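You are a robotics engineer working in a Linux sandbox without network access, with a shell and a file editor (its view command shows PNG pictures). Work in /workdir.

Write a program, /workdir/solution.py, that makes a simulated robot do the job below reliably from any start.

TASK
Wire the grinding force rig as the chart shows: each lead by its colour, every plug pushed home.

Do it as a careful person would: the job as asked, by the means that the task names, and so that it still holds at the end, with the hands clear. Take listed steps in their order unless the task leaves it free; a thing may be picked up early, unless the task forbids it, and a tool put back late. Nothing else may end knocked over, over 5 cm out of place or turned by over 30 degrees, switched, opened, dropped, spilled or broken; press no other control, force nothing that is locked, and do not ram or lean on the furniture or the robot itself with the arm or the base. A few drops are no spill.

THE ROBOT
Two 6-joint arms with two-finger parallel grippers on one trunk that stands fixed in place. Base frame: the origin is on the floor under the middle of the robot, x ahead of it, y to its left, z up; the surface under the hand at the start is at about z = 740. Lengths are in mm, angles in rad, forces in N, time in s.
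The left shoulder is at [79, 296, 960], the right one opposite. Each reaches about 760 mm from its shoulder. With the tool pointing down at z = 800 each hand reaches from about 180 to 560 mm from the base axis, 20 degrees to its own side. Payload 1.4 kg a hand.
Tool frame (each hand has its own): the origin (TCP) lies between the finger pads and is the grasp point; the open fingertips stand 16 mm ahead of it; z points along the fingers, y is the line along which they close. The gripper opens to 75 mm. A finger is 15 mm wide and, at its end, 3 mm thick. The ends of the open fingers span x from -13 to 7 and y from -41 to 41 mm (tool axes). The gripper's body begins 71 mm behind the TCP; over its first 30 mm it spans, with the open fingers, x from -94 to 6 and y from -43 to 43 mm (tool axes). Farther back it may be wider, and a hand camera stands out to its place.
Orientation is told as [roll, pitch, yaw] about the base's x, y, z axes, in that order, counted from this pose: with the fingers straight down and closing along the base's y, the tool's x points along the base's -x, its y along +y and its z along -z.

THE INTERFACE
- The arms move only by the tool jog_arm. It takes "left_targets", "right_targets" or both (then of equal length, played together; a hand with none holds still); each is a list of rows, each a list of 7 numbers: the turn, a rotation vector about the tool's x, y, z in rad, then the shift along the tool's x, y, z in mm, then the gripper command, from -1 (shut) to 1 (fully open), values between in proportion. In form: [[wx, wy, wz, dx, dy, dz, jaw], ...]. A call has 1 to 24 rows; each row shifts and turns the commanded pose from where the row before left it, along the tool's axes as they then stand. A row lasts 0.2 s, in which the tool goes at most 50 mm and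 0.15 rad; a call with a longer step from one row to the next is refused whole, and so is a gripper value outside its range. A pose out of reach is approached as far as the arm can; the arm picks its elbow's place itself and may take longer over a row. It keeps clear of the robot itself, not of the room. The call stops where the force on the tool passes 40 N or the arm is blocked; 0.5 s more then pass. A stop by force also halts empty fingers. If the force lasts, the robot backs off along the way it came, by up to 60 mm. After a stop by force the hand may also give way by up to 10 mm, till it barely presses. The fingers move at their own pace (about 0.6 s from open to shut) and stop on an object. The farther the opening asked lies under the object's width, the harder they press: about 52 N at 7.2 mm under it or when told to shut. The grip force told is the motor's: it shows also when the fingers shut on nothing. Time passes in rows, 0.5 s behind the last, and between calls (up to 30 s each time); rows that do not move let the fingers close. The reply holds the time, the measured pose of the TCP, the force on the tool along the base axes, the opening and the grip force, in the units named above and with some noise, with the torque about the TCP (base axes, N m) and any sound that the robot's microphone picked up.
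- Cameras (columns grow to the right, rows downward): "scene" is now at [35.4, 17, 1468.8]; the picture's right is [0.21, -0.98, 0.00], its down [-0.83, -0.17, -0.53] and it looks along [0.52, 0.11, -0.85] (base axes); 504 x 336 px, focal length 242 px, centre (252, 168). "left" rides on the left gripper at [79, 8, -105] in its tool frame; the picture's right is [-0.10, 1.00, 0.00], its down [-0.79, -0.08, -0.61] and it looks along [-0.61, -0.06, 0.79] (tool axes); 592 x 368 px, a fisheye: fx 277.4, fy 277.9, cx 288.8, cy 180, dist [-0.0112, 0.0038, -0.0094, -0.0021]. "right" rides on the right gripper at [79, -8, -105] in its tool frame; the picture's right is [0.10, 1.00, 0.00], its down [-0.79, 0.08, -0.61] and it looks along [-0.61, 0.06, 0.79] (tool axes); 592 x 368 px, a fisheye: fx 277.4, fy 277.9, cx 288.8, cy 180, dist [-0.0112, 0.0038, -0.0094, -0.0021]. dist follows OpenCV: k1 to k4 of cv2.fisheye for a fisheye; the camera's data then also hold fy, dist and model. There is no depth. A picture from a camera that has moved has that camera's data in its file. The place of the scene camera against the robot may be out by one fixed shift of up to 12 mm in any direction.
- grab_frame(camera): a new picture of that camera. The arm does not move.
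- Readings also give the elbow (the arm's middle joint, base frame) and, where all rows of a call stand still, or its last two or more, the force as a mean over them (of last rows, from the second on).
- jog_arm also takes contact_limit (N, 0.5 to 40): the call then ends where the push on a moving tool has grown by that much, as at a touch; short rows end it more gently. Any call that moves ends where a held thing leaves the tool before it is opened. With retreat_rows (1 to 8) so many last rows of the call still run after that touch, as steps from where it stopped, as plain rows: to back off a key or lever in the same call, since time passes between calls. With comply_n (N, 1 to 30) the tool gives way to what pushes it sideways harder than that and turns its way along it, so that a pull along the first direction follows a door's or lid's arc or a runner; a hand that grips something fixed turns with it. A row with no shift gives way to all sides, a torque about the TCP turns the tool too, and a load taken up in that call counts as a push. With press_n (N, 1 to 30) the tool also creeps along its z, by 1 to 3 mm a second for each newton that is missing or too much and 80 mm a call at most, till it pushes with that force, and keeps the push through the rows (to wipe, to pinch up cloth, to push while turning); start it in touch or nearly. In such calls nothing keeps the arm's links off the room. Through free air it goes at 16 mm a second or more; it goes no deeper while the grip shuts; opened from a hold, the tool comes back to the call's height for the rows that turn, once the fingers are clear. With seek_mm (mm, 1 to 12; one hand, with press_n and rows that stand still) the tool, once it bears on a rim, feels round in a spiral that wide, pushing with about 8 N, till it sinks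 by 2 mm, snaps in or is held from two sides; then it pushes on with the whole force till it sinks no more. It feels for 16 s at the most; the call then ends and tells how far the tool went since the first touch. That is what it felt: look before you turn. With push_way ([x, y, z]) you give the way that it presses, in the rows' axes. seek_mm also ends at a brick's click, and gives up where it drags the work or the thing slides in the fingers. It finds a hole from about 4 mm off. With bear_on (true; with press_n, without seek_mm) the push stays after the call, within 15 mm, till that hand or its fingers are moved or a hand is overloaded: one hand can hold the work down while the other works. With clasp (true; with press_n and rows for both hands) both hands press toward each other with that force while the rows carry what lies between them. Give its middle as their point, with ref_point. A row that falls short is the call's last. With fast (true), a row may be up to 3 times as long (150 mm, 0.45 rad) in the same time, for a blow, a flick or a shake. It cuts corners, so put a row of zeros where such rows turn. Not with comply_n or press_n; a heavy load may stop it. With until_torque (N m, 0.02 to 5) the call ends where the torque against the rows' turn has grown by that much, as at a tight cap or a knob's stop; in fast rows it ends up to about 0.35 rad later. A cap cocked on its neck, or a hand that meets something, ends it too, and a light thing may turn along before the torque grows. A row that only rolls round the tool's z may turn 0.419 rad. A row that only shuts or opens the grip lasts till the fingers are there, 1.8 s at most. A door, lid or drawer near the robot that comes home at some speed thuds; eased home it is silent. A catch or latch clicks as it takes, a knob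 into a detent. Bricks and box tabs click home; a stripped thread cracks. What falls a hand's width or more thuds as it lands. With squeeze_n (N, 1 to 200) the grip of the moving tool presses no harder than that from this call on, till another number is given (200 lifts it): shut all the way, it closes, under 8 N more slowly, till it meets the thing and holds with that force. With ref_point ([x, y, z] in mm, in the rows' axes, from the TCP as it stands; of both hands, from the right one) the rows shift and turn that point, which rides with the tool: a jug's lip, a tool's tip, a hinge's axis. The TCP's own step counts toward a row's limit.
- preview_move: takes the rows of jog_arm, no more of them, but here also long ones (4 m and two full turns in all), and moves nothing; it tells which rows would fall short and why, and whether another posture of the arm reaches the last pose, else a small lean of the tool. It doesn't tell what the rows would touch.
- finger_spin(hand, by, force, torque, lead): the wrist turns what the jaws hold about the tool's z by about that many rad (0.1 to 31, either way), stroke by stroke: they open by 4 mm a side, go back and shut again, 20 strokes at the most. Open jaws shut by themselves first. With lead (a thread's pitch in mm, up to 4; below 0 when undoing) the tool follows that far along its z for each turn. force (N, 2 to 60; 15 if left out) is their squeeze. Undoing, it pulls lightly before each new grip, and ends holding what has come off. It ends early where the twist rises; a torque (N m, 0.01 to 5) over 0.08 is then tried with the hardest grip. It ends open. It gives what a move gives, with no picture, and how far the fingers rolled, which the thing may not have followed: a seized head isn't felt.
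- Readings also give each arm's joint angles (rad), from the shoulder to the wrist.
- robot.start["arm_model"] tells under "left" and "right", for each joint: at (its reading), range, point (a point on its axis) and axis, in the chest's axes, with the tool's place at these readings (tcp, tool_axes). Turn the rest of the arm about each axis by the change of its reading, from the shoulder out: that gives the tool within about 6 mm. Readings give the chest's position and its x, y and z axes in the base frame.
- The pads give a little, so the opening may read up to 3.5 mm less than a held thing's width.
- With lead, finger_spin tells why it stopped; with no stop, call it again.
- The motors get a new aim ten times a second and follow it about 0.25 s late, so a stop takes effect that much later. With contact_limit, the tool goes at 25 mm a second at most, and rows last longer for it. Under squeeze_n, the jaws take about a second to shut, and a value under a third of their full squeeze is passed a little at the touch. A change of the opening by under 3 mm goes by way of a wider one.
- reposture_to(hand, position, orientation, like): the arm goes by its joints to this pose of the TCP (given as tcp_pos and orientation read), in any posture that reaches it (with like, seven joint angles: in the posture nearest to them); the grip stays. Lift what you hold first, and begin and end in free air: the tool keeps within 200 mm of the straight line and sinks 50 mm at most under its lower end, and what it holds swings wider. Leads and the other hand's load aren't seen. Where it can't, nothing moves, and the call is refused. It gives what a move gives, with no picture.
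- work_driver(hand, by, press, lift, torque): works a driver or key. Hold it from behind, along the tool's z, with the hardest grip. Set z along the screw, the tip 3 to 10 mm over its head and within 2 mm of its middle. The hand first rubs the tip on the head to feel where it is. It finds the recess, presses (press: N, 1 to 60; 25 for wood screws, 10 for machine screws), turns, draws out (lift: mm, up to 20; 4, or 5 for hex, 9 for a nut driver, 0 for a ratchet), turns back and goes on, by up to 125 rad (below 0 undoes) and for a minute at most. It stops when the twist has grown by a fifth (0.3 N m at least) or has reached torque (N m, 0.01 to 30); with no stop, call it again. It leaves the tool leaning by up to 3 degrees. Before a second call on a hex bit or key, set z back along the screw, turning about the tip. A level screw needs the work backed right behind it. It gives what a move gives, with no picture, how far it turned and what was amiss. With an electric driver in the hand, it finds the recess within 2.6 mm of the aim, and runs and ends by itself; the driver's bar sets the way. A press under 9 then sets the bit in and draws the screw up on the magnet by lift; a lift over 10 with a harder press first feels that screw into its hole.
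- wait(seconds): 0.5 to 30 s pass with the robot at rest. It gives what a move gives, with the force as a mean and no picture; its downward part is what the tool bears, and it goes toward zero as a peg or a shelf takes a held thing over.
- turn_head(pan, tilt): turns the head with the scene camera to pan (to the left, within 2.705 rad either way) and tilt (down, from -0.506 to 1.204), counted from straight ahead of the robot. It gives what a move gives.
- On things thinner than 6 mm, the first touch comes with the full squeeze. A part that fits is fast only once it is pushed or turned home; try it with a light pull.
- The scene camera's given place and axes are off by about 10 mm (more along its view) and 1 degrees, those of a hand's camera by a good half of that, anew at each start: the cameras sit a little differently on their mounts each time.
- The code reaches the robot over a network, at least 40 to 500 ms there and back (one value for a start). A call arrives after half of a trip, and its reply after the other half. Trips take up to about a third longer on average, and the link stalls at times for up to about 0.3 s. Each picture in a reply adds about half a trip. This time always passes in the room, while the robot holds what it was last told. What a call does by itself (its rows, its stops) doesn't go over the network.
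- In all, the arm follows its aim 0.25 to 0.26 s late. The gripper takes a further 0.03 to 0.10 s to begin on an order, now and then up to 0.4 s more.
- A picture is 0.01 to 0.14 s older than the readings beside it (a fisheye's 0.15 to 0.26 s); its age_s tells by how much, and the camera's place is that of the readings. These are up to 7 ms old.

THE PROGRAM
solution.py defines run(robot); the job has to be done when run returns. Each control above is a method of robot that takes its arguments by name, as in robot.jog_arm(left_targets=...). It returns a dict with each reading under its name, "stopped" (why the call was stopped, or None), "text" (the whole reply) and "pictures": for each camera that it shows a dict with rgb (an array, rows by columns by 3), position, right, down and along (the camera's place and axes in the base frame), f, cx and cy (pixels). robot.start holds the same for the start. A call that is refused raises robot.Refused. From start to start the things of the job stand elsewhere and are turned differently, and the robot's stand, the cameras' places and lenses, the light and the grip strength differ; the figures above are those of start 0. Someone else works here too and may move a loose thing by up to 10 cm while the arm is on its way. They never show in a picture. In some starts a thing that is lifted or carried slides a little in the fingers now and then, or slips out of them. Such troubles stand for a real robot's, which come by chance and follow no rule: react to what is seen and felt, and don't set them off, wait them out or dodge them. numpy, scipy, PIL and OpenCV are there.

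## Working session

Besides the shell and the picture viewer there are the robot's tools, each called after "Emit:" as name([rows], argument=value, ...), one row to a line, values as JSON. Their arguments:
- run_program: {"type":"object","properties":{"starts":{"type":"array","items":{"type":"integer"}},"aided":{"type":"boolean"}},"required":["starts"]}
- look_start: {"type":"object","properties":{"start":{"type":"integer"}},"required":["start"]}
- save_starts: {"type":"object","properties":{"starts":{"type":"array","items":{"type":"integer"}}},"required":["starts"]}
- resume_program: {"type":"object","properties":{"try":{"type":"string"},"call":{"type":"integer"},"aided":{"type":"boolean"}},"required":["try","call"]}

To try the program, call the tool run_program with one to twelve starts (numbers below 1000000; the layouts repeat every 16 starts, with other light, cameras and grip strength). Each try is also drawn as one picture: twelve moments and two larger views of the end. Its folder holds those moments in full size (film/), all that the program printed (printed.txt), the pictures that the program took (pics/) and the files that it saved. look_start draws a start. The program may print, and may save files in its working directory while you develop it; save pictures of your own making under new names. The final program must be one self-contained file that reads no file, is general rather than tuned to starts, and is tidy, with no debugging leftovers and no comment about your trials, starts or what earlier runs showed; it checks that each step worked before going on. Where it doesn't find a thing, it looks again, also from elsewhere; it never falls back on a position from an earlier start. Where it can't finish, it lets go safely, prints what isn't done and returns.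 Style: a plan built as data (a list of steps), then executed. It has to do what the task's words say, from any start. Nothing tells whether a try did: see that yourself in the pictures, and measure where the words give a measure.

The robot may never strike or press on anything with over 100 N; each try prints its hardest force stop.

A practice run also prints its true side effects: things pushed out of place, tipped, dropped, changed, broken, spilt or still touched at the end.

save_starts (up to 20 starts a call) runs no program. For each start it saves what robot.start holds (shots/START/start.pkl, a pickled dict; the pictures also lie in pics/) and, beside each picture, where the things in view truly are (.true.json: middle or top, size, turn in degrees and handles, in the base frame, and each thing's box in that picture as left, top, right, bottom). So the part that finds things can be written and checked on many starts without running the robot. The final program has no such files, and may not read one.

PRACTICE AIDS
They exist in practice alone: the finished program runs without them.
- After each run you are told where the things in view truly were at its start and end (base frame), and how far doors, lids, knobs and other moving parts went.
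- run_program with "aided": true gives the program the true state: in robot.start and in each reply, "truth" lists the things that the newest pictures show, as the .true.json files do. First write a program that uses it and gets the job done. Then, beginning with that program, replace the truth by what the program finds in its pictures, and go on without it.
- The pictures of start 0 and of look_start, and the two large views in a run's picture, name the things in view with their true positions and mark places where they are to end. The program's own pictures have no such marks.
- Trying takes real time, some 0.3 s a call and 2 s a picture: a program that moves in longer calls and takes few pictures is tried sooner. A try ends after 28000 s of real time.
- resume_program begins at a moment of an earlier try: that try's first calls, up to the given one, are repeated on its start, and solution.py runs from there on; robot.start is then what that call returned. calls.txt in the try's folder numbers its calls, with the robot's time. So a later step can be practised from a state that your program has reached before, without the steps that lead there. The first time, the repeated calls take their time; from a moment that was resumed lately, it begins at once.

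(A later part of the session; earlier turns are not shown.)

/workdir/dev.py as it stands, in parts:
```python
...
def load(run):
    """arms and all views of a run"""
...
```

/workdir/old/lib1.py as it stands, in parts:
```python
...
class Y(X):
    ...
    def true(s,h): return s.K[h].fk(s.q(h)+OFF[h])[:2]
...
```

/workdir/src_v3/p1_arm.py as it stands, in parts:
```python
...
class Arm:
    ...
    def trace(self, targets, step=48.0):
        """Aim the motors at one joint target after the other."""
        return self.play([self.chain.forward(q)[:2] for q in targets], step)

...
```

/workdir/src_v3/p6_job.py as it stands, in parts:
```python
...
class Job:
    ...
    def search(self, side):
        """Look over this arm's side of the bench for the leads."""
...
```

```bash
cd /workdir && cat > t_ins.py <<'EOF'
import sys,re,glob
for f in sorted(glob.glob(f'runs/{sys.argv[1]}_start*/trace.txt')):
    print(f); cur='';line=''
    for l in open(f):
        if re.match(r'(red|green|blue|white|yellow) \(',l): cur=l[:l.index(')')+1]
        w=l.split()
        if not w: continue
        v=re.search(r'\[(.*?)\]',l)
        if w[0]=='before': line=f'  {cur:32s}'
        if w[0] in('in','push','rest','out') and v:
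            x=[float(a) for a in v.group(1).split()]
            line+=f' {w[0][0] if w[0]!="push" else w[1]}:{x[0]:.1f},{x[1]:.1f},{x[2]:.1f}'
            if w[0]=='rest': print(line); line=''
        if w[0]=='!' and 'snap' in l: line+=' SNAP'
EOF
python3 t_ins.py 028 | awk '/^runs/{c=0} {c++; if(c<15)print}' | cut -c1-170
```

```text
runs/028_start16/trace.txt
  red ('force plate', 'X')         i:0.9,-0.3,-0.2 6:5.2,-0.5,1.7 SNAP 8.5:10.2,-0.7,2.1 r:7.3,-3.5,1.1
  red ('amplifier', 'B')           i:0.8,-0.9,-0.1 6:5.4,-1.4,1.4 SNAP 8.5:10.0,-1.5,2.1 r:7.7,-0.3,0.5
  yellow ('heat probe', 'OUT')     i:0.9,0.8,-0.4 6:6.0,0.1,2.0 SNAP 8.5:11.2,0.3,2.5 r:8.4,-1.4,1.3
  yellow ('logger', 'HEAT')        i:1.5,-0.2,-0.1 6:6.4,-0.2,1.2 SNAP 8.5:11.9,0.3,2.0 r:9.7,-1.6,0.2
  white ('amplifier', 'OUT')       i:0.5,0.2,0.9 6:5.6,0.9,1.6 SNAP 8.5:10.8,1.8,2.1 r:7.9,-0.1,0.9
  white ('logger', 'FORCE')        i:1.8,-0.0,0.8 6:6.8,0.5,2.0 SNAP 8.5:12.1,0.9,2.5 r:9.3,-1.5,1.2
  blue ('force plate', 'Z')        i:1.5,-0.4,0.2 6:6.6,-0.8,1.5 SNAP 8.5:12.2,-1.2,2.1 r:9.8,-1.4,0.4
  blue ('amplifier', 'A')          i:2.6,-0.3,-0.1 6:7.4,-1.5,1.1 SNAP 8.5:13.6,-1.6,1.9 r:11.0,-0.5,0.2
  green ('amplifier', 'C')         i:1.4,-0.4,-0.3 6:6.9,-1.2,0.5 SNAP 8.5:13.0,-1.4,1.2 r:10.6,-0.6,0.2
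  green ('force plate', 'Y')       i:1.3,-0.4,-0.1 6:5.9,-0.8,1.4 SNAP 8.5:10.3,-0.5,1.6 r:8.3,-2.4,0.3
runs/028_start17/trace.txt
  white ('logger', 'FORCE')        i:0.7,-0.2,0.3 6:5.5,0.7,2.5 SNAP 8.5:10.1,1.2,2.0 r:7.9,-1.0,1.0
  white ('amplifier', 'OUT')       i:1.7,-0.1,1.2 6:7.7,1.2,3.3 SNAP 8.5:13.3,2.0,2.8 r:9.6,-0.6,1.6
  red ('amplifier', 'B')           i:1.2,-0.5,-0.1 6:6.2,-1.6,1.9 SNAP 8.5:11.1,-2.2,2.6 r:9.3,-0.7,0.8
  red ('force plate', 'X')         i:2.0,-0.5,-0.2 6:7.9,0.5,0.8 SNAP 8.5:13.6,1.1,1.5 r:10.0,-2.4,-0.1
  green ('amplifier', 'C')         i:1.4,-0.3,0.5 6:6.5,-2.2,2.8 SNAP 8.5:11.5,-2.8,3.1 r:9.0,-0.2,1.3
  green ('force plate', 'Y')       i:2.8,-0.4,-0.4 6:8.4,-0.1,1.3 SNAP 8.5:14.9,0.7,1.8 r:11.2,-3.1,-0.1
  yellow ('heat probe', 'OUT')     i:-0.0,0.1,0.5 6:4.1,-0.1,2.6 SNAP 8.5:8.7,0.5,2.9 r:6.6,-2.4,1.6
  yellow ('logger', 'HEAT')        i:2.1,-0.3,0.7 6:6.5,0.6,2.2 SNAP 8.5:12.2,0.6,3.2 r:9.5,-1.7,1.3
  blue ('force plate', 'Z')        i:2.1,-0.7,-0.2 6:7.1,-0.1,1.4 SNAP 8.5:13.0,-0.0,2.3 r:10.2,-2.6,0.3
  blue ('amplifier', 'A')          i:1.9,-1.5,0.0 6:7.3,-1.3,1.7 8.5:9.3,-2.2,0.4 SNAP 10.5:11.3,-2.6,0.1 r:11.4,-1.0,0.1
runs/028_start18/trace.txt
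  white ('logger', 'FORCE')        i:1.3,-0.5,0.5 6:7.1,1.0,2.7 SNAP 8.5:12.2,0.9,3.3 r:10.0,0.5,1.0
  white ('amplifier', 'OUT')       i:0.5,-0.0,0.6 6:4.4,1.0,2.3 SNAP 8.5:9.4,1.2,3.3 r:6.5,-1.8,1.4
  red ('force plate', 'X')         i:1.1,-0.2,0.5 6:6.3,-0.8,2.4 SNAP 8.5:11.0,-1.3,2.8 r:8.7,0.1,1.0
  red ('amplifier', 'B')           i:2.1,-0.6,-0.2 6:8.5,-1.7,1.4 SNAP 8.5:14.1,-2.1,1.6 r:11.2,-0.3,0.3
  green ('force plate', 'Y')       i:1.7,0.3,0.6 6:8.6,-0.8,2.4 SNAP 8.5:13.7,-1.3,2.7 r:11.3,0.1,1.0
  green ('amplifier', 'C')         i:2.1,-0.3,0.5 6:9.4,-1.8,2.3 SNAP 8.5:14.8,-2.4,2.7 r:11.6,0.3,0.9
  yellow ('logger', 'HEAT')        i:2.5,-0.1,0.1 6:6.1,-0.5,1.7 8.5:7.9,-0.3,2.0 10.5:9.4,-0.7,2.9 12:10.4,-0.8,3.0 r:7.2,1.2,1.3
  yellow ('logger', 'HEAT')        i:0.6,-0.5,-2.7 6:4.6,-0.4,0.0 8.5:7.0,-0.6,0.8 10.5:8.2,-0.6,1.2 12:9.1,-0.9,1.2 r:6.2,1.0,0.1
  yellow ('logger', 'HEAT')        i:0.0,-0.5,-2.8 6:3.3,-0.4,-1.6 8.5:5.6,-1.0,-0.6 10.5:7.1,-1.1,-0.3 12:8.1,-1.2,-0.1 r:4.7,0.9,-1.5
  yellow ('logger', 'HEAT')        i:-0.9,-0.6,-1.3 6:3.3,-0.5,2.7 8.5:5.4,-1.1,3.3 10.5:6.5,-1.0,3.6 12:7.7,-1.1,3.9 r:4.2,1.1,1.6
  yellow ('logger', 'HEAT')        i:-0.1,-1.5,-0.6 6:3.6,-1.5,2.2 8.5:5.3,-2.4,1.2 10.5:6.3,-2.8,1.7 12:7.3,-2.4,2.2 r:3.9,-0.1,0.8
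  yellow ('logger', 'HEAT')        i:0.4,-0.1,-0.9 6:3.9,1.8,2.2 8.5:5.4,0.9,2.6 10.5:6.9,0.9,3.0 12:7.7,0.8,3.2 r:3.9,3.0,2.0
  yellow ('logger', 'HEAT')        i:2.4,-0.0,0.8 6:6.3,0.0,2.5 8.5:8.3,-0.3,2.9 10.5:9.4,-0.6,3.4 12:10.5,-0.3,3.6 r:7.0,1.8,2.7
runs/028_start19/trace.txt
  red ('force plate', 'X')         i:1.4,0.0,-0.3 6:6.4,-1.6,1.4 SNAP 8.5:11.3,-2.2,2.0 r:9.4,-2.6,0.4
  red ('amplifier', 'B')           i:0.7,-0.8,-0.7 6:6.2,-0.6,0.7 SNAP 8.5:11.6,-1.1,1.2 r:9.3,-0.8,-0.4
  green ('force plate', 'Y')       i:3.9,0.0,0.3 6:10.5,-0.2,0.8 SNAP 8.5:16.2,-0.6,1.4 r:14.1,-0.4,-0.4
  green ('amplifier', 'C')         i:2.6,-0.5,-0.0 6:8.4,-0.7,1.2 SNAP 8.5:13.9,-0.4,1.7 r:11.5,-0.2,0.3
  yellow ('heat probe', 'OUT')     i:1.1,0.1,0.3 6:6.0,-0.5,1.3 SNAP 8.5:11.4,-0.3,1.7 r:8.6,-1.2,0.8
  yellow ('logger', 'HEAT')        i:2.2,-0.4,0.6 6:6.8,-1.0,1.6 SNAP 8.5:12.2,-0.9,1.9 r:9.9,-1.1,0.8
  white ('amplifier', 'OUT')       i:0.7,0.5,-1.1 6:6.6,-0.7,2.2 SNAP 8.5:12.1,-0.6,2.2 r:8.1,-2.2,1.5
  white ('logger', 'FORCE')        i:2.6,-0.3,-0.2 6:9.3,-0.5,1.6 SNAP 8.5:14.3,-0.6,1.7 r:11.3,-2.2,0.9
  blue ('amplifier', 'A')          i:0.6,-0.4,-0.2 6:6.2,-0.5,1.4 SNAP 8.5:11.5,-0.4,1.6 r:9.2,-0.4,0.2
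  blue ('force plate', 'Z')        i:2.5,-0.8,-0.2 6:8.9,-0.5,1.2 SNAP 8.5:15.1,-1.1,1.5 r:12.4,-0.5,-0.2
runs/028_start21/trace.txt
  white ('logger', 'FORCE')        i:1.9,0.1,0.6 6:6.6,-0.1,2.4 SNAP 8.5:11.4,0.4,3.0 r:9.2,-0.4,0.9
  white ('amplifier', 'OUT')       i:2.5,-0.0,0.2 6:9.1,0.5,1.1 SNAP 8.5:14.7,1.4,1.5 r:12.4,0.6,-0.3
  red ('force plate', 'X')         i:-2.4,-0.6,-1.0 6:2.4,0.3,2.2 SNAP 8.5:7.2,-1.3,3.2 r:5.0,0.9,0.8
  red ('amplifier', 'B')           i:2.7,-0.5,0.0 6:9.6,-1.9,1.3 SNAP 8.5:15.2,-2.5,1.4 r:12.2,0.5,0.1
  yellow ('heat probe', 'OUT')     i:3.1,0.2,0.3 6:8.0,-0.4,2.0 SNAP 8.5:12.7,-0.5,2.6 r:10.6,0.3,0.6
  yellow ('logger', 'HEAT')        i:3.1,0.2,0.2 6:9.3,0.5,1.0 SNAP 8.5:17.0,0.5,1.6 r:14.9,1.3,-0.6
  blue ('amplifier', 'A')          i:-0.5,-0.3,0.4 6:4.7,-1.6,1.9 SNAP 8.5:9.6,-2.4,2.1 r:6.5,0.6,0.5
  blue ('force plate', 'Z')        i:1.5,-0.4,0.1 6:7.2,-0.6,2.1 SNAP 8.5:12.4,-2.1,2.8 r:10.0,0.7,0.6
  green ('amplifier', 'C')         i:2.1,-0.2,0.0 6:8.7,-1.4,1.1 SNAP 8.5:13.9,-2.6,1.6 r:10.2,1.1,0.4
  green ('force plate', 'Y')       i:0.9,-0.5,0.3 6:5.8,-0.1,2.0 SNAP 8.5:11.0,-1.7,2.3 r:8.5,0.2,0.2
runs/028_start22/trace.txt
  red ('force plate', 'X')         i:-0.4,0.3,0.4 6:3.5,0.4,1.3 SNAP 8.5:8.2,0.3,2.2 r:5.9,1.1,0.7
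  red ('amplifier', 'B')           i:2.7,0.2,-0.4 6:8.3,0.7,0.9 SNAP 8.5:13.9,1.2,0.8 r:10.4,1.9,-0.7
  blue ('amplifier', 'A')          i:0.4,-0.2,0.4 6:4.4,0.2,1.4 SNAP 8.5:9.1,0.6,1.6 r:6.6,0.6,0.4
  blue ('force plate', 'Z')        i:0.5,0.2,-0.7 6:6.4,0.9,1.9 SNAP 8.5:11.4,1.2,2.6 r:9.3,0.9,1.1
  green ('amplifier', 'C')         i:0.6,-0.0,0.1 6:5.7,0.1,1.1 SNAP 8.5:10.8,0.3,1.4 r:7.8,0.7,0.2
  green ('force plate', 'Y')       i:0.6,0.2,0.8 6:4.6,0.5,1.5 SNAP 8.5:9.3,0.8,2.3 r:7.0,0.8,0.8
  yellow ('heat probe', 'OUT')     i:2.1,-0.2,0.8 6:6.9,0.6,1.6 SNAP 8.5:11.8,1.3,2.3 r:9.7,-0.1,1.1
  white ('logger', 'FORCE')        i:-1.6,0.8,-2.7 6:-0.2,2.0,-0.9 8.5:1.1,2.0,-1.1 r:-1.9,1.6,-2.2
  white ('logger', 'FORCE')        i:0.9,1.1,0.5 6:6.9,1.4,1.1 SNAP 8.5:10.2,1.5,1.9 r:7.6,0.1,0.8
  white ('amplifier', 'OUT')       i:-1.1,-0.2,0.5 6:2.4,-0.1,1.8 SNAP 8.5:6.9,-0.1,1.7 r:4.5,-1.3,1.1
runs/028_start23/trace.txt
  white ('logger', 'FORCE')        i:-1.7,0.0,-3.4 6:4.5,0.6,3.7 SNAP 8.5:10.0,1.1,3.3 r:6.9,-1.5,1.4
  red ('force plate', 'X')         i:-0.2,-0.4,-0.1 6:3.0,-0.8,1.9 8.5:5.3,-1.0,2.3 SNAP 10.5:9.0,-0.9,2.9 r:7.0,-0.7,1.1
  red ('amplifier', 'B')           i:2.6,0.2,0.5 6:8.7,-1.1,1.8 SNAP 8.5:14.2,-1.9,2.2 r:11.9,0.8,1.0
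  yellow ('heat probe', 'OUT')     i:0.7,0.0,-0.3 6:6.7,-0.4,5.0 SNAP 8.5:11.9,-0.1,4.4 r:9.5,-0.8,2.8
  yellow ('logger', 'HEAT')        i:2.1,0.6,1.2 6:5.4,1.3,2.9 8.5:7.7,1.9,3.2 10.5:8.9,1.5,3.6 12:10.3,2.0,3.9 r:7.1,1.1,1.0
  yellow ('logger', 'HEAT')        i:1.4,-0.0,0.1 6:5.1,-0.5,1.8 8.5:7.1,-0.0,2.3 10.5:8.5,-0.6,2.6 12:6.8,0.2,0.5 r:7.1,-0.6,1.2
  yellow ('logger', 'HEAT')        i:0.6,1.8,-1.6 6:5.6,-1.3,0.5 8.5:7.3,-1.1,0.8 10.5:6.2,-0.4,-1.2 12:6.7,-0.4,-1.3 r:6.8,0.1,-0.3
  yellow ('logger', 'HEAT')        i:0.7,-0.3,-2.1 6:6.3,-1.1,4.0 8.5:8.1,-0.9,3.4 10.5:9.4,-1.3,3.9 12:10.5,-0.5,4.1 r:7.1,-0.9,0.9
  yellow ('logger', 'HEAT')        i:0.1,-0.3,-1.6 6:4.8,-2.9,1.9 8.5:7.2,-2.0,2.0 10.5:8.3,-2.2,2.7 12:12.5,7.7,-0.1 r:12.5,5.8,0.9
  yellow ('logger', 'HEAT')        i:3.0,-0.3,0.5 6:7.7,0.4,2.8 8.5:9.5,0.5,3.2 10.5:10.8,0.5,3.7 12:11.7,5.2,1.1 r:11.8,4.7,1.4
  yellow ('logger', 'HEAT')        i:1.7,-0.1,-0.7 6:6.6,-1.4,2.9 8.5:8.1,-1.4,2.9 10.5:8.7,-1.6,3.2 12:11.6,-0.7,3.6 r:8.2,0.2,0.9
  yellow ('logger', 'HEAT')        i:3.7,0.5,-0.0 6:8.9,-2.4,2.2 8.5:10.8,-2.7,2.6 10.5:11.2,-2.9,3.3 12:11.7,-2.6,3.2 r:8.0,-1.9,0.5
  yellow ('logger', 'HEAT')        i:3.3,0.4,1.0 6:10.4,-8.2,4.0 8.5:13.6,-13.3,2.3 10.5:15.2,-16.2,3.1 12:5.0,-22.8,-4.3 r:8.0,-5.3,-1.6
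runs/028_start24/trace.txt
  white ('logger', 'FORCE')        i:2.0,0.1,0.3 6:7.2,0.8,2.1 SNAP 8.5:12.8,1.0,2.4 r:10.2,-1.6,0.2
  white ('amplifier', 'OUT')       i:-0.0,0.5,0.3 6:4.7,1.1,1.4 SNAP 8.5:9.7,1.3,2.2 r:6.4,-1.3,0.6
  red ('force plate', 'X')         i:0.3,0.0,-0.1 6:3.0,0.0,1.0 8.5:5.9,0.1,1.9 SNAP 10.5:9.5,0.1,2.5 r:6.8,0.3,0.5
  red ('amplifier', 'B')           i:0.9,0.1,0.5 6:5.7,-0.5,2.2 SNAP 8.5:10.8,-1.3,2.9 r:8.3,0.6,1.0
  green ('force plate', 'Y')       i:0.4,0.1,0.2 6:3.9,0.2,1.5 SNAP 8.5:8.7,0.3,2.5 r:6.7,0.4,0.6
  green ('amplifier', 'C')         i:0.9,0.0,0.3 6:6.5,-0.8,2.2 SNAP 8.5:11.9,-1.3,2.7 r:9.1,0.8,1.1
  yellow ('heat probe', 'OUT')     i:2.1,-0.3,-0.7 6:8.5,-0.7,0.9 SNAP 8.5:14.1,-0.9,1.5 r:11.5,0.1,-0.6
  yellow ('logger', 'HEAT')        i:1.6,0.6,-0.6 6:7.0,-0.4,0.9 SNAP 8.5:12.0,-0.2,1.6 r:9.7,-0.5,-0.4
  blue ('force plate', 'Z')        i:0.6,-0.6,0.1 6:3.1,-0.6,1.6 8.5:5.1,-0.9,2.4 10.5:6.7,-1.2,2.6 12:7.8,-1.4,2.8 r:4.2,0.4,0.3
  blue ('force plate', 'Z')        i:0.2,-0.5,0.1 6:2.6,-0.8,1.4 8.5:4.7,-1.0,2.4 10.5:6.3,-1.2,2.5 12:7.6,-1.2,2.9 r:3.5,-0.1,0.0
  blue ('force plate', 'Z')        i:-0.6,-0.4,-1.2 6:1.8,-0.8,0.2 8.5:4.8,-0.9,1.1 10.5:6.1,-1.0,1.4 12:7.3,-1.0,1.6 r:3.5,-0.6,-1.3
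  blue ('force plate', 'Z')        i:-1.7,0.1,-0.6 6:1.6,-0.6,2.4 8.5:4.0,-1.2,2.9 10.5:5.3,-1.4,3.3 12:6.9,-1.4,3.5 r:2.9,-0.5,1.4
  blue ('force plate', 'Z')        i:-1.8,-0.3,-1.3 6:1.1,-2.5,0.9 8.5:3.6,-2.8,1.8 10.5:4.8,-2.9,2.0 12:6.8,-3.0,2.1 r:2.9,-1.7,-0.2
runs/028_start25/trace.txt
  red ('force plate', 'X')         i:1.2,-0.1,0.1 6:5.9,-2.6,2.1 SNAP 8.5:11.4,-2.0,2.6 r:9.1,-1.0,0.6
  red ('amplifier', 'B')           i:1.6,-0.4,1.0 6:6.9,-1.2,2.9 SNAP 8.5:10.7,-1.8,3.4 r:8.9,-0.8,1.3
  white ('amplifier', 'OUT')       i:0.3,0.4,0.0 6:5.7,1.8,1.4 SNAP 8.5:10.5,2.0,1.3 r:8.9,1.1,0.3
  white ('logger', 'FORCE')        i:2.3,0.2,-0.2 6:8.1,0.9,1.1 SNAP 8.5:14.4,1.2,1.3 r:12.6,1.5,-0.2
  yellow ('heat probe', 'OUT')     i:2.2,-0.0,0.2 6:7.0,-0.8,1.6 SNAP 8.5:11.3,0.0,2.2 r:9.5,0.2,0.5
  yellow ('logger', 'HEAT')        i:1.9,0.1,0.1 6:6.9,0.5,2.0 SNAP 8.5:12.2,1.0,2.2 r:10.1,0.2,0.6
  blue ('amplifier', 'A')          i:0.9,-0.6,0.2 6:6.2,-3.2,1.6 SNAP 8.5:11.1,-1.9,3.0 r:8.2,-0.3,0.5
  blue ('force plate', 'Z')        i:1.9,-0.2,0.0 6:7.9,-1.9,1.7 SNAP 8.5:13.4,-1.1,2.2 r:11.2,-0.4,0.2
  green ('amplifier', 'C')         i:1.7,-0.2,0.4 6:8.5,-1.2,2.1 SNAP 8.5:13.5,-1.6,2.6 r:11.7,-2.0,0.3
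  green ('force plate', 'Y')       i:2.3,-0.3,0.4 6:8.4,-3.1,1.2 SNAP 8.5:12.9,-0.7,2.8 r:10.7,0.3,0.3
runs/028_start26/trace.txt
  green ('force plate', 'Y')       i:2.4,-0.3,0.2 6:6.9,-1.3,1.3 SNAP 8.5:11.5,-1.8,2.2 r:9.4,-2.2,0.5
  green ('amplifier', 'C')         i:1.3,-0.7,-0.2 6:6.1,-1.6,0.8 SNAP 8.5:12.2,-1.6,1.8 r:9.7,-0.4,0.0
  red ('force plate', 'X')         i:1.6,0.3,-0.5 6:6.0,-0.4,0.6 8.5:9.9,-0.4,1.6 SNAP 10.5:10.6,-0.6,-0.1 r:10.3,-0.7,-0.0
  red ('amplifier', 'B')           i:1.1,-0.5,-0.2 6:7.0,-1.1,1.2 SNAP 8.5:12.6,-1.6,1.7 r:10.1,-0.4,0.1
  white ('logger', 'FORCE')        i:1.6,0.1,0.9 6:7.2,1.1,2.8 SNAP 8.5:12.0,1.2,3.5 r:9.9,-0.4,2.1
  white ('amplifier', 'OUT')       i:3.0,0.1,-0.4 6:8.9,1.6,3.0 SNAP 8.5:14.2,2.3,3.0 r:11.4,-0.1,1.7
  yellow ('logger', 'HEAT')        i:2.9,-0.3,-0.1 6:9.6,1.2,2.7 SNAP 8.5:15.0,1.3,3.2 r:12.5,-1.4,0.8
  yellow ('heat probe', 'OUT')     i:1.1,-0.3,-0.6 6:7.0,1.4,2.9 SNAP 8.5:12.2,1.1,3.5 r:10.2,1.6,1.4
  blue ('force plate', 'Z')        i:1.9,-0.2,0.2 6:7.2,-0.9,1.8 SNAP 8.5:11.8,-1.1,2.6 r:9.6,0.2,0.5
  blue ('amplifier', 'A')          i:0.1,-1.0,-1.2 6:5.6,-3.0,1.4 SNAP 8.5:10.9,-3.1,1.6 r:8.6,-2.1,0.1
runs/028_start27/trace.txt
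  red ('force plate', 'X')         i:0.8,-0.1,-0.6 6:6.0,-0.1,1.4 SNAP 8.5:11.2,-0.3,2.0 r:8.8,-0.5,-0.1
  red ('amplifier', 'B')           i:1.2,-0.5,0.3 6:6.8,-0.6,1.6 SNAP 8.5:12.4,-0.9,1.9 r:10.3,-0.1,0.6
  white ('amplifier', 'OUT')       i:0.3,0.4,-0.6 6:6.1,0.0,1.9 SNAP 8.5:11.2,0.2,2.5 r:7.8,-2.4,1.1
  white ('logger', 'FORCE')        i:1.5,-0.2,0.7 6:6.4,0.4,1.4 SNAP 8.5:11.0,0.0,2.4 r:8.1,-1.4,1.6
  green ('force plate', 'Y')       i:1.2,0.0,-0.2 6:6.7,0.3,1.6 SNAP 8.5:11.9,-0.3,1.9 r:9.7,-0.1,0.3
  green ('amplifier', 'C')         i:2.4,0.0,-0.1 6:9.1,-0.7,1.1 SNAP 8.5:14.2,-0.6,1.5 r:11.3,0.3,-0.1
  yellow ('logger', 'HEAT')        i:1.7,0.3,1.0 6:7.1,0.5,2.0 SNAP 8.5:12.3,0.4,2.5 r:9.3,-1.9,1.3
  yellow ('heat probe', 'OUT')     i:1.9,0.4,1.1 6:7.3,0.3,2.1 SNAP 8.5:12.2,0.3,2.3 r:9.6,-0.9,1.1
  blue ('force plate', 'Z')        i:1.4,0.4,-0.4 6:7.8,0.2,1.1 SNAP 8.5:13.0,-0.2,1.4 r:10.7,0.3,-0.1
  blue ('amplifier', 'A')          i:2.2,-0.1,-0.1 6:8.2,-0.2,1.2 SNAP 8.5:13.7,-0.3,1.8 r:11.2,-0.2,-0.1
runs/028_start28/trace.txt
  red ('force plate', 'X')         i:1.4,-0.2,0.5 6:5.9,-0.1,1.9 SNAP 8.5:12.2,-0.7,2.9 r:8.9,1.9,1.2
  red ('amplifier', 'B')           i:3.4,0.7,0.8 6:9.2,-1.2,1.2 SNAP 8.5:14.9,-2.0,1.4 r:11.8,0.5,-0.2
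  white ('logger', 'FORCE')        i:1.6,-0.5,0.6 6:5.5,-0.0,2.4 SNAP 8.5:10.5,0.2,3.1 r:8.2,-0.9,1.3
  white ('amplifier', 'OUT')       i:-0.2,-0.5,-1.3 6:5.5,0.3,2.6 SNAP 8.5:11.1,0.3,3.4 r:8.2,-1.5,1.9
  blue ('force plate', 'Z')        i:0.9,-0.1,-0.0 6:6.3,-0.8,1.1 SNAP 8.5:12.4,-1.4,2.2 r:9.1,0.2,0.1
  blue ('amplifier', 'A')          i:2.2,0.4,0.8 6:8.6,-0.7,2.1 SNAP 8.5:13.9,-1.0,2.8 r:11.2,0.4,0.9
  green ('amplifier', 'C')         i:3.3,-0.7,-0.0 6:11.1,-1.3,1.3 SNAP 8.5:16.7,-1.9,1.5 r:13.5,0.3,-0.1
  green ('force plate', 'Y')       i:1.3,-0.2,0.3 6:7.1,-0.5,1.9 SNAP 8.5:12.1,-1.0,2.4 r:9.3,0.5,0.2
  yellow ('heat probe', 'OUT')     i:0.4,0.7,-0.5 6:6.2,0.0,2.8 SNAP 8.5:11.5,0.2,3.2 r:8.8,-2.8,1.6
  yellow ('logger', 'HEAT')        i:0.3,0.3,0.7 6:5.5,-0.7,2.1 SNAP 8.5:10.2,0.5,2.7 r:7.9,-0.4,1.1
```

```bash
cd /workdir && cat show.py show2.py; python3 show.py 028_start18 101 109 3
```

```text
from dev import *
run=sys.argv[1]; a=int(sys.argv[2]); b=int(sys.argv[3]); cols=int(sys.argv[4]) if len(sys.argv)>4 else 3
d=f'runs/{run}'; log,st=pickle.load(open(d+'/log.pkl','rb'))
fs=[f for f in sorted(glob.glob(d+'/pics/*.png'),key=lambda f:int(os.path.basename(f).split('_')[0])) if not os.path.basename(f).startswith('000_')]
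print(len(fs)); ims=[]
for k in range(len(fs))[a:b or None]:
    im=cv2.imread(fs[k])[:,:,::-1]
    if 'scene' not in fs[k]: im=im[::-1,::-1]
    ims.append(txt(np.ascontiguousarray(im),f'{k} {log[k][2]}',sz=.55,xy=(2,16)))
sheet(ims,cols,sc=min(1,2.7/cols))
from dev import *
run=sys.argv[1]; ks=[int(x) for x in sys.argv[2].split(',')]; cols=int(sys.argv[3]) if len(sys.argv)>3 else 3
d=f'runs/{run}'; log,st=pickle.load(open(d+'/log.pkl','rb'))
fs=[f for f in sorted(glob.glob(d+'/pics/*.png'),key=lambda f:int(os.path.basename(f).split('_')[0])) if not os.path.basename(f).startswith('000_')]
ims=[]
for k in ks:
    im=cv2.imread(fs[k])[:,:,::-1]
    if 'scene' not in fs[k]: im=im[::-1,::-1]
    ims.append(txt(np.ascontiguousarray(im),f'{k} {log[k][2]}',sz=.55,xy=(2,16)))
sheet(ims,cols,sc=float(sys.argv[4]) if len(sys.argv)>4 else min(1,2.7/cols))
156
```

View /workdir/v/a.png

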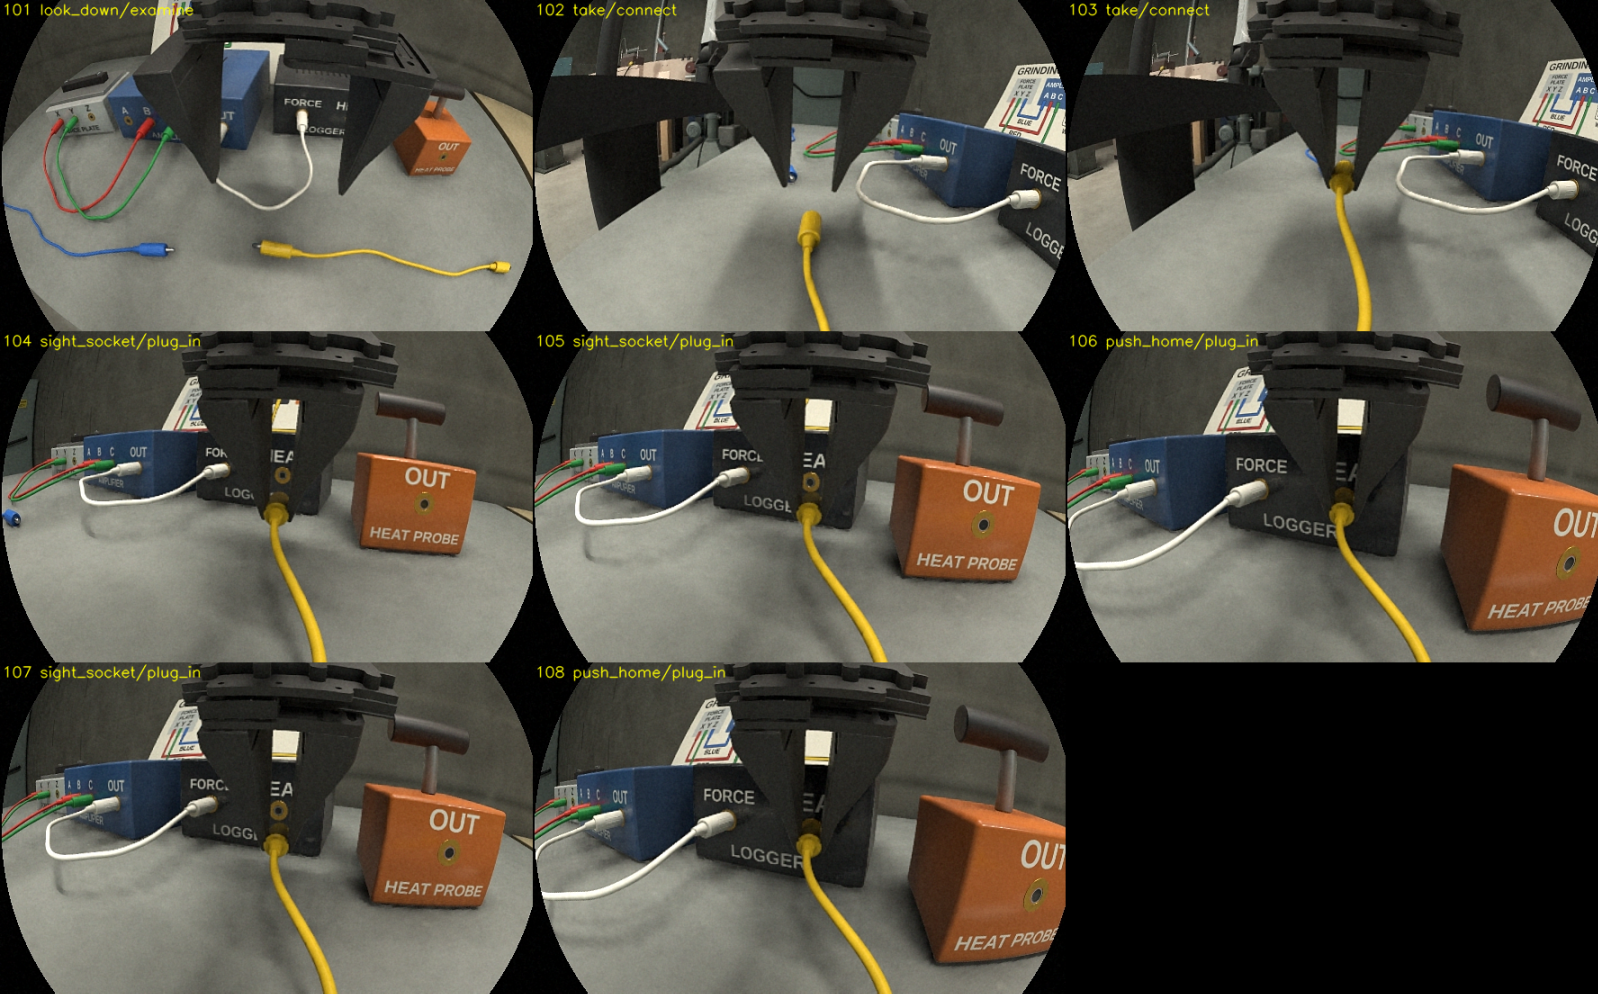

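```bash
cd /workdir && python3 - <<'EOF'
import json,glob
for s in (2,7,8):
    seen={}
    for f in glob.glob(f'shots/{s}/**/*.true.json',recursive=True):
        j=json.load(open(f))
        for t in (j if isinstance(j,list) else j['things'] if 'things' in j else j.values()):
            if isinstance(t,dict) and t.get('name') in('logger','force plate','amplifier','heat probe'): seen[t['name']]={k:v for k,v in t.items() if k not in('box','name')}
    print(s,seen)
EOF
head -3 runs/028_start23/trace.txt | cut -c1-300; grep -n "^yellow\|^white\|^connect\|SHIFT\|^red\|moved" runs/028_start23/trace.txt | cut -c1-200; python3 show.py 028_start24 85 91 3
```

```text
2 {'force plate': {'centre': [590.0, 169.0, 789.0], 'size': [170.0, 110.0, 99.0], 'yaw': -80.0, 'tilt': 0, 'foot_top_z': [740.0, 839.0]}}
7 {'logger': {'centre': [575.0, -179.0, 782.0], 'size': [150.0, 120.0, 85.0], 'yaw': -91.0, 'tilt': 0, 'foot_top_z': [740.0, 825.0]}}
8 {'logger': {'centre': [556.0, -230.0, 782.0], 'size': [150.0, 120.0, 85.0], 'yaw': -87.0, 'tilt': 0, 'foot_top_z': [740.0, 825.0]}}
left 8 13 [0.17 0.4  0.54 0.65] {'force plate': array([502.19, 252.58,   0.07]), 'amplifier': array([528.37,  23.82,   0.08])}
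{'red': [([454.0, 19.0], -90, 0.69), ([467.0, 427.0], 88, 0.65)], 'green': [([418.0, 405.0], 90, 0.74), ([420.0, -7.0], -90, 0.69)], 'blue': [([362.0, -107.0], -93, 0.76), ([382.0, 300.0], 86, 0.72)], 'white': [([429.0, 33.0], 94, 0.45)], 'yellow': []}
right 11 31 [0.23 1.06 1.95 1.98] {'force plate': array([502.19, 252.58,   0.07]), 'amplifier': array([525.29,  27.59,   0.09]), 'logger': array([ 513.23, -174.74,   -0.  ]), 'heat probe': array([ 514.83, -318.46,   -0.  ])}
5:white ('logger', 'FORCE') [ 499.94 -447.48  746.  ] -83 0.80061454 call 54 pic 25
24:white ('amplifier', 'OUT') [247.   -90.13 746.  ] -85 0.0 call 107 pic 38
26:connect white: there is no way to lay the white plug free
27:white ('amplifier', 'OUT') [246.81 -93.79 746.  ] -86 0.0 call 159 pic 64
29:connect white: there is no way to lay the white plug free
30:white ('amplifier', 'OUT') [247.24 -87.45 746.  ] -86 0.0 call 199 pic 84
32:connect white: there is no way to lay the white plug free
34:   moved [-7.93  1.36  0.22]
36:   moved [ 0.11 -0.14  0.  ]
37:white ('amplifier', 'OUT') [247.   -88.27 746.  ] -85 0.0 call 269 pic 119
39:connect white: there is no way to lay the white plug free
40:red ('force plate', 'X') [467.1  427.81 746.  ] 90 0.7526308 call 274 pic 121
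60:red ('amplifier', 'B') [459.98 -21.39 746.  ] -67 0.7990863 call 314 pic 127
78:yellow ('heat probe', 'OUT') [ 443.88 -385.82  746.  ] -85 0.7599602 call 351 pic 133
96:yellow ('logger', 'HEAT') [420.25 -97.72 746.  ] 94 0.69735914 call 387 pic 139
98:   SHIFT yellow (np.float64(74.09722870021992), Pinch(cost=np.float64(33.25), spot=array([ 408.18, -226.93,  746.  ]), yaw=np.float64(1.2109277203954156), reach=133.0, grasp=Grasp(yaw=np.float64(1.
101:yellow ('logger', 'HEAT') [ 340.09 -147.93  746.  ] 102 0.7465188 call 408 pic 143
174:connect yellow: socket HEAT of the logger is not where it was
176:   moved [ 2.83 -8.51  0.18]
177:yellow ('logger', 'HEAT') [ 347.93 -145.25  746.  ] 95 0.7202377 call 543 pic 163
203:connect yellow: socket HEAT of the logger is not where it was
205:   moved [ 2.11 -5.42  0.17]
206:yellow ('logger', 'HEAT') [ 353.34 -145.91  746.  ] 91 0.72261953 call 602 pic 175
208:   SHIFT yellow (np.float64(28.550802846649837), Pinch(cost=np.float64(12.25), spot=array([ 357.61, -194.55,  746.  ]), yaw=np.float64(1.7999058744751193), reach=49.0, grasp=Grasp(yaw=np.float64(-
211:yellow ('logger', 'HEAT') [ 337.92 -172.94  746.  ] 91 0.71123517 call 621 pic 178
286:connect yellow: the yellow plug does not go in
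287:yellow ('logger', 'HEAT') [ 354.39 -170.9   746.  ] 85 0.7329167 call 755 pic 194
145
```

View /workdir/v/a.png

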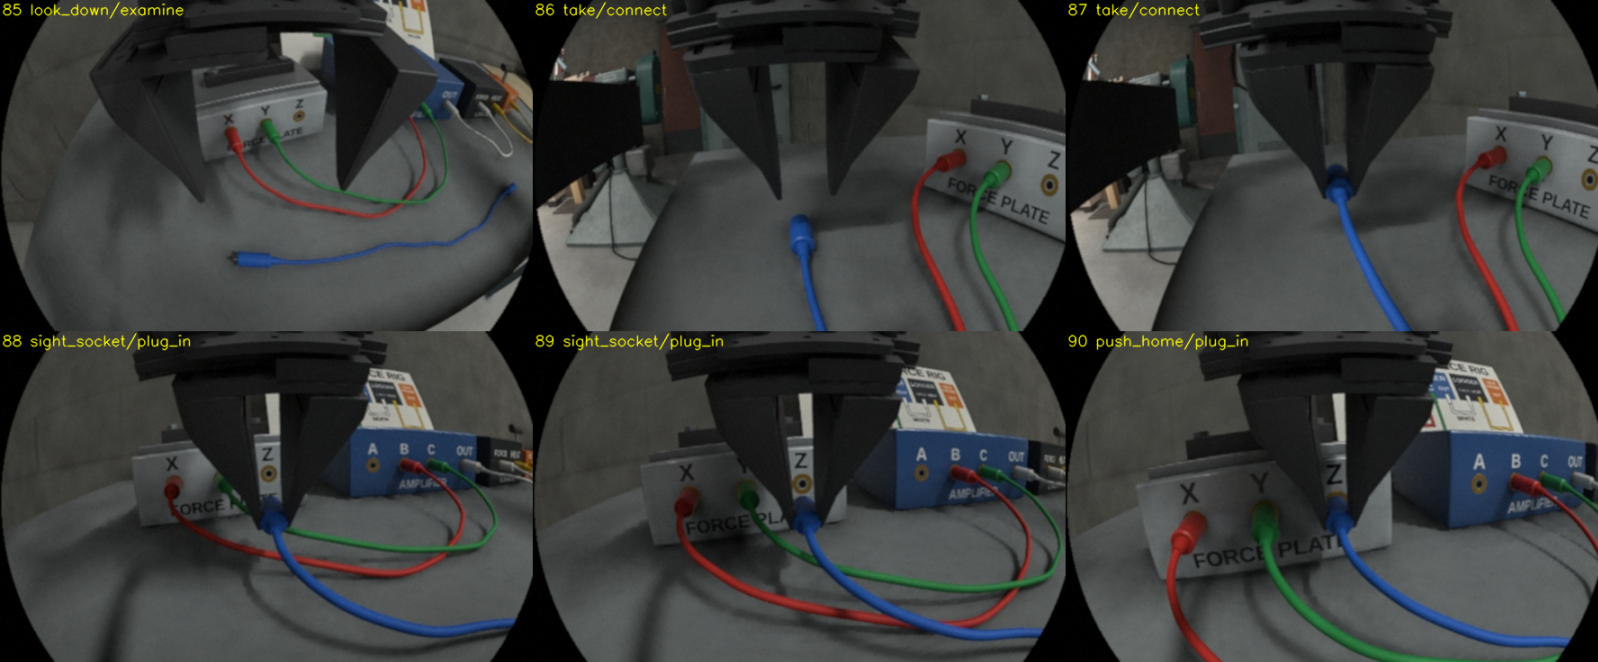

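```bash
cd /workdir && ls runs | tr '\n' ' '; for r in 020 021 022 023 024 025 026 027; do python3 t_ins.py $r 2>/dev/null | awk '/^runs/{print} !/^runs/ && (!/SNAP 8.5/) {c[$2$3$4]++; if(c[$2$3$4]<4)print}' | cut -c1-170; done
```

```text
002_start0 003_start0 004_start0 005_start0 006_start0 007_start0 008_start0 009_start0 010_start0 011_start0 012_start0 013_start0 014_start0 015_start0 016_start1 016_start2 016_start3 016_start4 016_start5 016_start6 016_start7 016_start8 018_start0 018_start1 018_start2 018_start3 018_start4 018_start5 018_start6 018_start7 019_start8 019_start9 020_start8 021_start0 021_start10 021_start12 021_start14 021_start15 021_start4 021_start6 022_start1 023_start1 024_start1 025_start1 026_start1 027_start0 027_start1 027_start4 027_start6 028_start16 028_start17 028_start18 028_start19 028_start21 028_start22 028_start23 028_start24 028_start25 028_start26 028_start27 028_start28 runs/022_start1/trace.txt
runs/026_start1/trace.txt
 i:1.7,-0.9,-0.1 6:7.5,0.6,1.1 8.5:13.3,0.6,1.6 r:10.2,-1.7,0.1
 i:2.1,-1.6,-0.1 6:7.1,-2.4,2.2 8.5:12.0,-3.5,2.7 r:9.8,-1.0,0.5
 i:2.6,-0.5,-0.2 6:8.3,0.7,1.3 8.5:14.2,0.7,1.9 r:11.1,-1.8,0.2
 i:1.8,-1.0,-0.8 6:8.3,-3.1,1.4 8.5:13.4,-3.5,1.5 r:11.4,-1.0,-0.6
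 i:2.3,-0.1,-0.1 6:9.9,0.7,1.3 8.5:16.2,0.1,2.0 r:14.0,-0.9,-0.5
 i:2.1,0.5,-0.3 6:7.9,-1.8,1.1 8.5:13.8,-1.7,2.4 r:11.7,-0.5,-0.0
 i:1.5,0.2,-0.6 6:7.5,1.7,0.7 8.5:13.1,2.2,0.7 r:9.4,-0.7,0.1
 i:-0.6,-1.3,-0.7 6:3.9,-13.3,3.9 8.5:5.0,-13.2,2.0 10.5:5.7,-13.4,2.4 12:6.0,-13.9,2.4 r:1.6,-16.3,-0.5
 o:-22.1,-11.2,-9.8 i:-0.2,-3.5,-1.0 6:4.5,-15.3,4.5 8.5:5.8,-15.1,3.0 10.5:6.3,-15.0,3.0 12:6.8,-15.1,2.7 r:0.3,-16.6,-1.4
 o:-20.9,-12.0,-9.9 i:2.3,-0.2,0.2 6:7.8,-2.4,0.5 8.5:14.4,-1.9,1.1 r:11.7,-4.4,-0.8
 i:2.1,-0.6,-1.0 6:45.7,-2.2,35.2 r:68.2,-2.4,30.0
 o:12.7,-0.5,-14.3 i:1.3,0.1,-2.2 6:50.9,-1.8,40.5 r:82.2,-3.4,35.5
 o:32.5,-1.4,2.8 i:2.8,-0.1,-0.5 6:50.4,-2.5,38.6 r:78.5,-4.5,31.5
 o:23.8,-0.4,-8.8 i:3.5,0.6,0.9 6:51.4,-2.8,38.3 r:75.6,-4.7,32.6
runs/027_start0/trace.txt
runs/027_start1/trace.txt
runs/027_start4/trace.txt
  green ('force plate', 'Y')       i:-4.5,-0.3,-1.3 6:-1.5,-1.3,0.3 8.5:1.8,-2.7,0.8 r:-4.6,1.8,-1.2
  green ('force plate', 'Y')       i:-3.0,-1.5,-0.2 6:-0.7,-0.7,0.8 8.5:3.0,-1.5,1.3 r:-3.5,2.6,-0.6
  green ('force plate', 'Y')       i:-3.7,1.4,-1.7 6:-3.4,9.4,-2.0 8.5:-2.0,10.3,-1.2 r:-15.2,12.0,-8.9
runs/027_start6/trace.txt
```

```bash
cd /workdir && sed -n 386,432p runs/028_start24/calls.txt | cut -c1-150; cat dev.py; python3 - <<'EOF'
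import pickle
for r in ('24','18','23'):
    ex=pickle.load(open(f'runs/028_start{r}/extra.pkl','rb'))
    print([e for e in ex if e[0] in('aim','hold') and ({'24':86,'18':102,'23':143}[r]<=e[1]<={'24':90,'18':106,'23':148}[r])])
EOF
```

```text
386 571.4 s grab_frame
387 574.8 s jog_arm
388 577.9 s jog_arm
389 578.3 s grab_frame
390 582.2 s jog_arm
391 582.6 s grab_frame
392 583.9 s jog_arm
393 585.0 s jog_arm
394 586.0 s jog_arm
395 587.1 s jog_arm
396 588.2 s jog_arm
397 589.3 s jog_arm
398 590.5 s jog_arm
399 592.0 s jog_arm
400 594.2 s jog_arm
401 594.5 s grab_frame
402 598.4 s jog_arm
403 599.5 s jog_arm
404 600.6 s jog_arm
405 601.0 s grab_frame
406 602.7 s jog_arm
407 603.8 s jog_arm
408 604.8 s jog_arm
409 605.2 s grab_frame
410 606.6 s jog_arm
411 607.6 s jog_arm
412 608.7 s jog_arm
413 609.8 s jog_arm
414 610.8 s jog_arm
415 612.1 s jog_arm
416 613.1 s jog_arm
417 614.2 s jog_arm
418 616.9 s jog_arm
419 619.3 s jog_arm
420 621.8 s jog_arm
421 624.5 s jog_arm
422 626.3 s jog_arm
423 626.7 s grab_frame
424 629.3 s jog_arm
425 630.8 s jog_arm
426 631.9 s jog_arm
427 632.9 s jog_arm
428 633.3 s grab_frame
429 634.6 s jog_arm
430 635.6 s jog_arm
431 636.7 s jog_arm
432 637.8 s jog_arm
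import sys,glob,json,pickle,os,re,time
sys.path.insert(0,'/workdir')
os.environ['OMP_NUM_THREADS']='1';os.environ['OPENBLAS_NUM_THREADS']='1'
import numpy as np,cv2
np.set_printoptions(precision=2,suppress=True,linewidth=200)
for _f in sorted(glob.glob('/workdir/src/p*.py')): exec(compile(open(_f).read(),_f,'exec'))
def loadpic(f):
    p=json.load(open(f[:-4]+'.json')); p['rgb']=cv2.imread(f)[:,:,::-1].copy()
    for k in('position','right','down','along'): p[k]=np.array(p[k])
    return p
class Fake: pass
def load(run):
    """arms and all views of a run"""
    d=f'/workdir/runs/{run}'
    log,st=pickle.load(open(d+'/log.pkl','rb'))
    st=dict(st); st['pictures']={c:loadpic(f'{d}/pics/000_{c}.png') for c in('left','right','scene')}
    rb=Fake(); rb.start=st; arms={s:Arm(rb,s) for s in('left','right')}
    fs=[f for f in sorted(glob.glob(d+'/pics/*.png'),key=lambda f:int(os.path.basename(f).split('_')[0])) if not os.path.basename(f).startswith('000_')]
    views=[]
    for f,l in zip(fs,log):
        p=loadpic(f); c=l[0]
        if c=='scene': v=View(p)
        else:
            a=arms[c]; rot=camera_axes(p)@a.mount[1].T
            a.pass_through(a.chain.inverse(p['position']-rot@a.mount[0],rot,a.chain.home)[0]); v=View(p,a,a.q,a.slack)
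        v.tag=l[2]; v.truth=l[1]; v.file=f; v.cam=c; views.append(v)
    return arms,views
def sheet(ims,cols,name='a',sc=1):
    H=max(i.shape[0] for i in ims);W=max(i.shape[1] for i in ims);o=[]
    for i in ims:
        i=np.clip(i,0,255).astype(np.uint8)
        if i.ndim==2: i=np.dstack([i]*3)
        t=np.zeros((H,W,3),np.uint8); t[:i.shape[0],:i.shape[1]]=i; o.append(t)
    while len(o)%cols: o.append(o[0]*0)
    m=np.vstack([np.hstack(o[i:i+cols]) for i in range(0,len(o),cols)])
    if sc!=1: m=cv2.resize(m,None,fx=sc,fy=sc,interpolation=cv2.INTER_AREA if sc<1 else cv2.INTER_CUBIC)
    cv2.imwrite(f'/workdir/v/{name}.png',m[:,:,::-1])
def up(v): return np.ascontiguousarray((v.rgb[::-1,::-1] if v.arm else v.rgb).clip(0,255)).astype(np.uint8)
def txt(im,s,xy=(2,12),c=(255,255,0),sz=.4): cv2.putText(im,str(s),(int(xy[0]),int(xy[1])),0,sz,c,1,cv2.LINE_AA); return im

def recal(run):
    """arms calibrated offline from the survey views of a run"""
    arms,V=load(run); ex=[e for e in pickle.load(open(f'/workdir/runs/{run}/extra.pkl','rb')) if e[0] in arms]; rig=Rig(); rig.poses={k:v.copy() for k,v in ex[-1][2].items()}
    for side,_,P in ex:
        a=arms[side]; vs=[v for v in V if v.cam==side and 'look_from' in v.tag]
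        for _ in range(2):
            S=[x for v in vs for x in rig.sightings(v) if x.device in rig.poses]
            m=rig.calibrate(a,S,find_fingertips(vs),sorted({x.device for x in S}))
    for v in V: v.update()
    return arms,V,rig
def truth(s):
    T={}
    for f in glob.glob(f'/workdir/shots/{s%16}/pics/*.true.json'):
        for t in json.load(open(f))['things']: T[(t['name'],tuple(t['centre']))]=t
    return list(T.values())
[('hold', 87, 'blue', (array([-3.78798894, -0.        , 14.7528351 ]), np.float64(0.6502491301867521)), 11.7), ('aim', 88, ('force plate', 'Z'), 80, array([472.26541647, 196.71086954, 780.        ]), np.float64(-0.010889671801646884)), ('aim', 89, ('force plate', 'Z'), 42, array([473.11372118, 198.5273221 , 780.        ]), np.float64(-0.00777043351952408))]
[('hold', 103, 'yellow', (array([-3.15628417, -0.        , 14.43114318]), np.float64(0.6528574615469297)), 11.8), ('aim', 104, ('logger', 'HEAT'), 80, array([ 584.7735251 , -313.99693744,  780.        ]), np.float64(0.3303300248913401)), ('aim', 105, ('logger', 'HEAT'), 42, array([ 584.26451268, -315.49954613,  780.        ]), np.float64(0.3273195505215819))]
[('hold', 145, 'yellow', (array([-3.17029935, -0.        , 14.46123889]), np.float64(0.670044562148937)), 12.0), ('aim', 146, ('logger', 'HEAT'), 80, array([ 513.00827213, -210.08658264,  780.        ]), np.float64(0.20942351194257722)), ('aim', 147, ('logger', 'HEAT'), 42, array([ 512.58352168, -209.46525781,  780.        ]), np.float64(0.2085290337353505))]
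```

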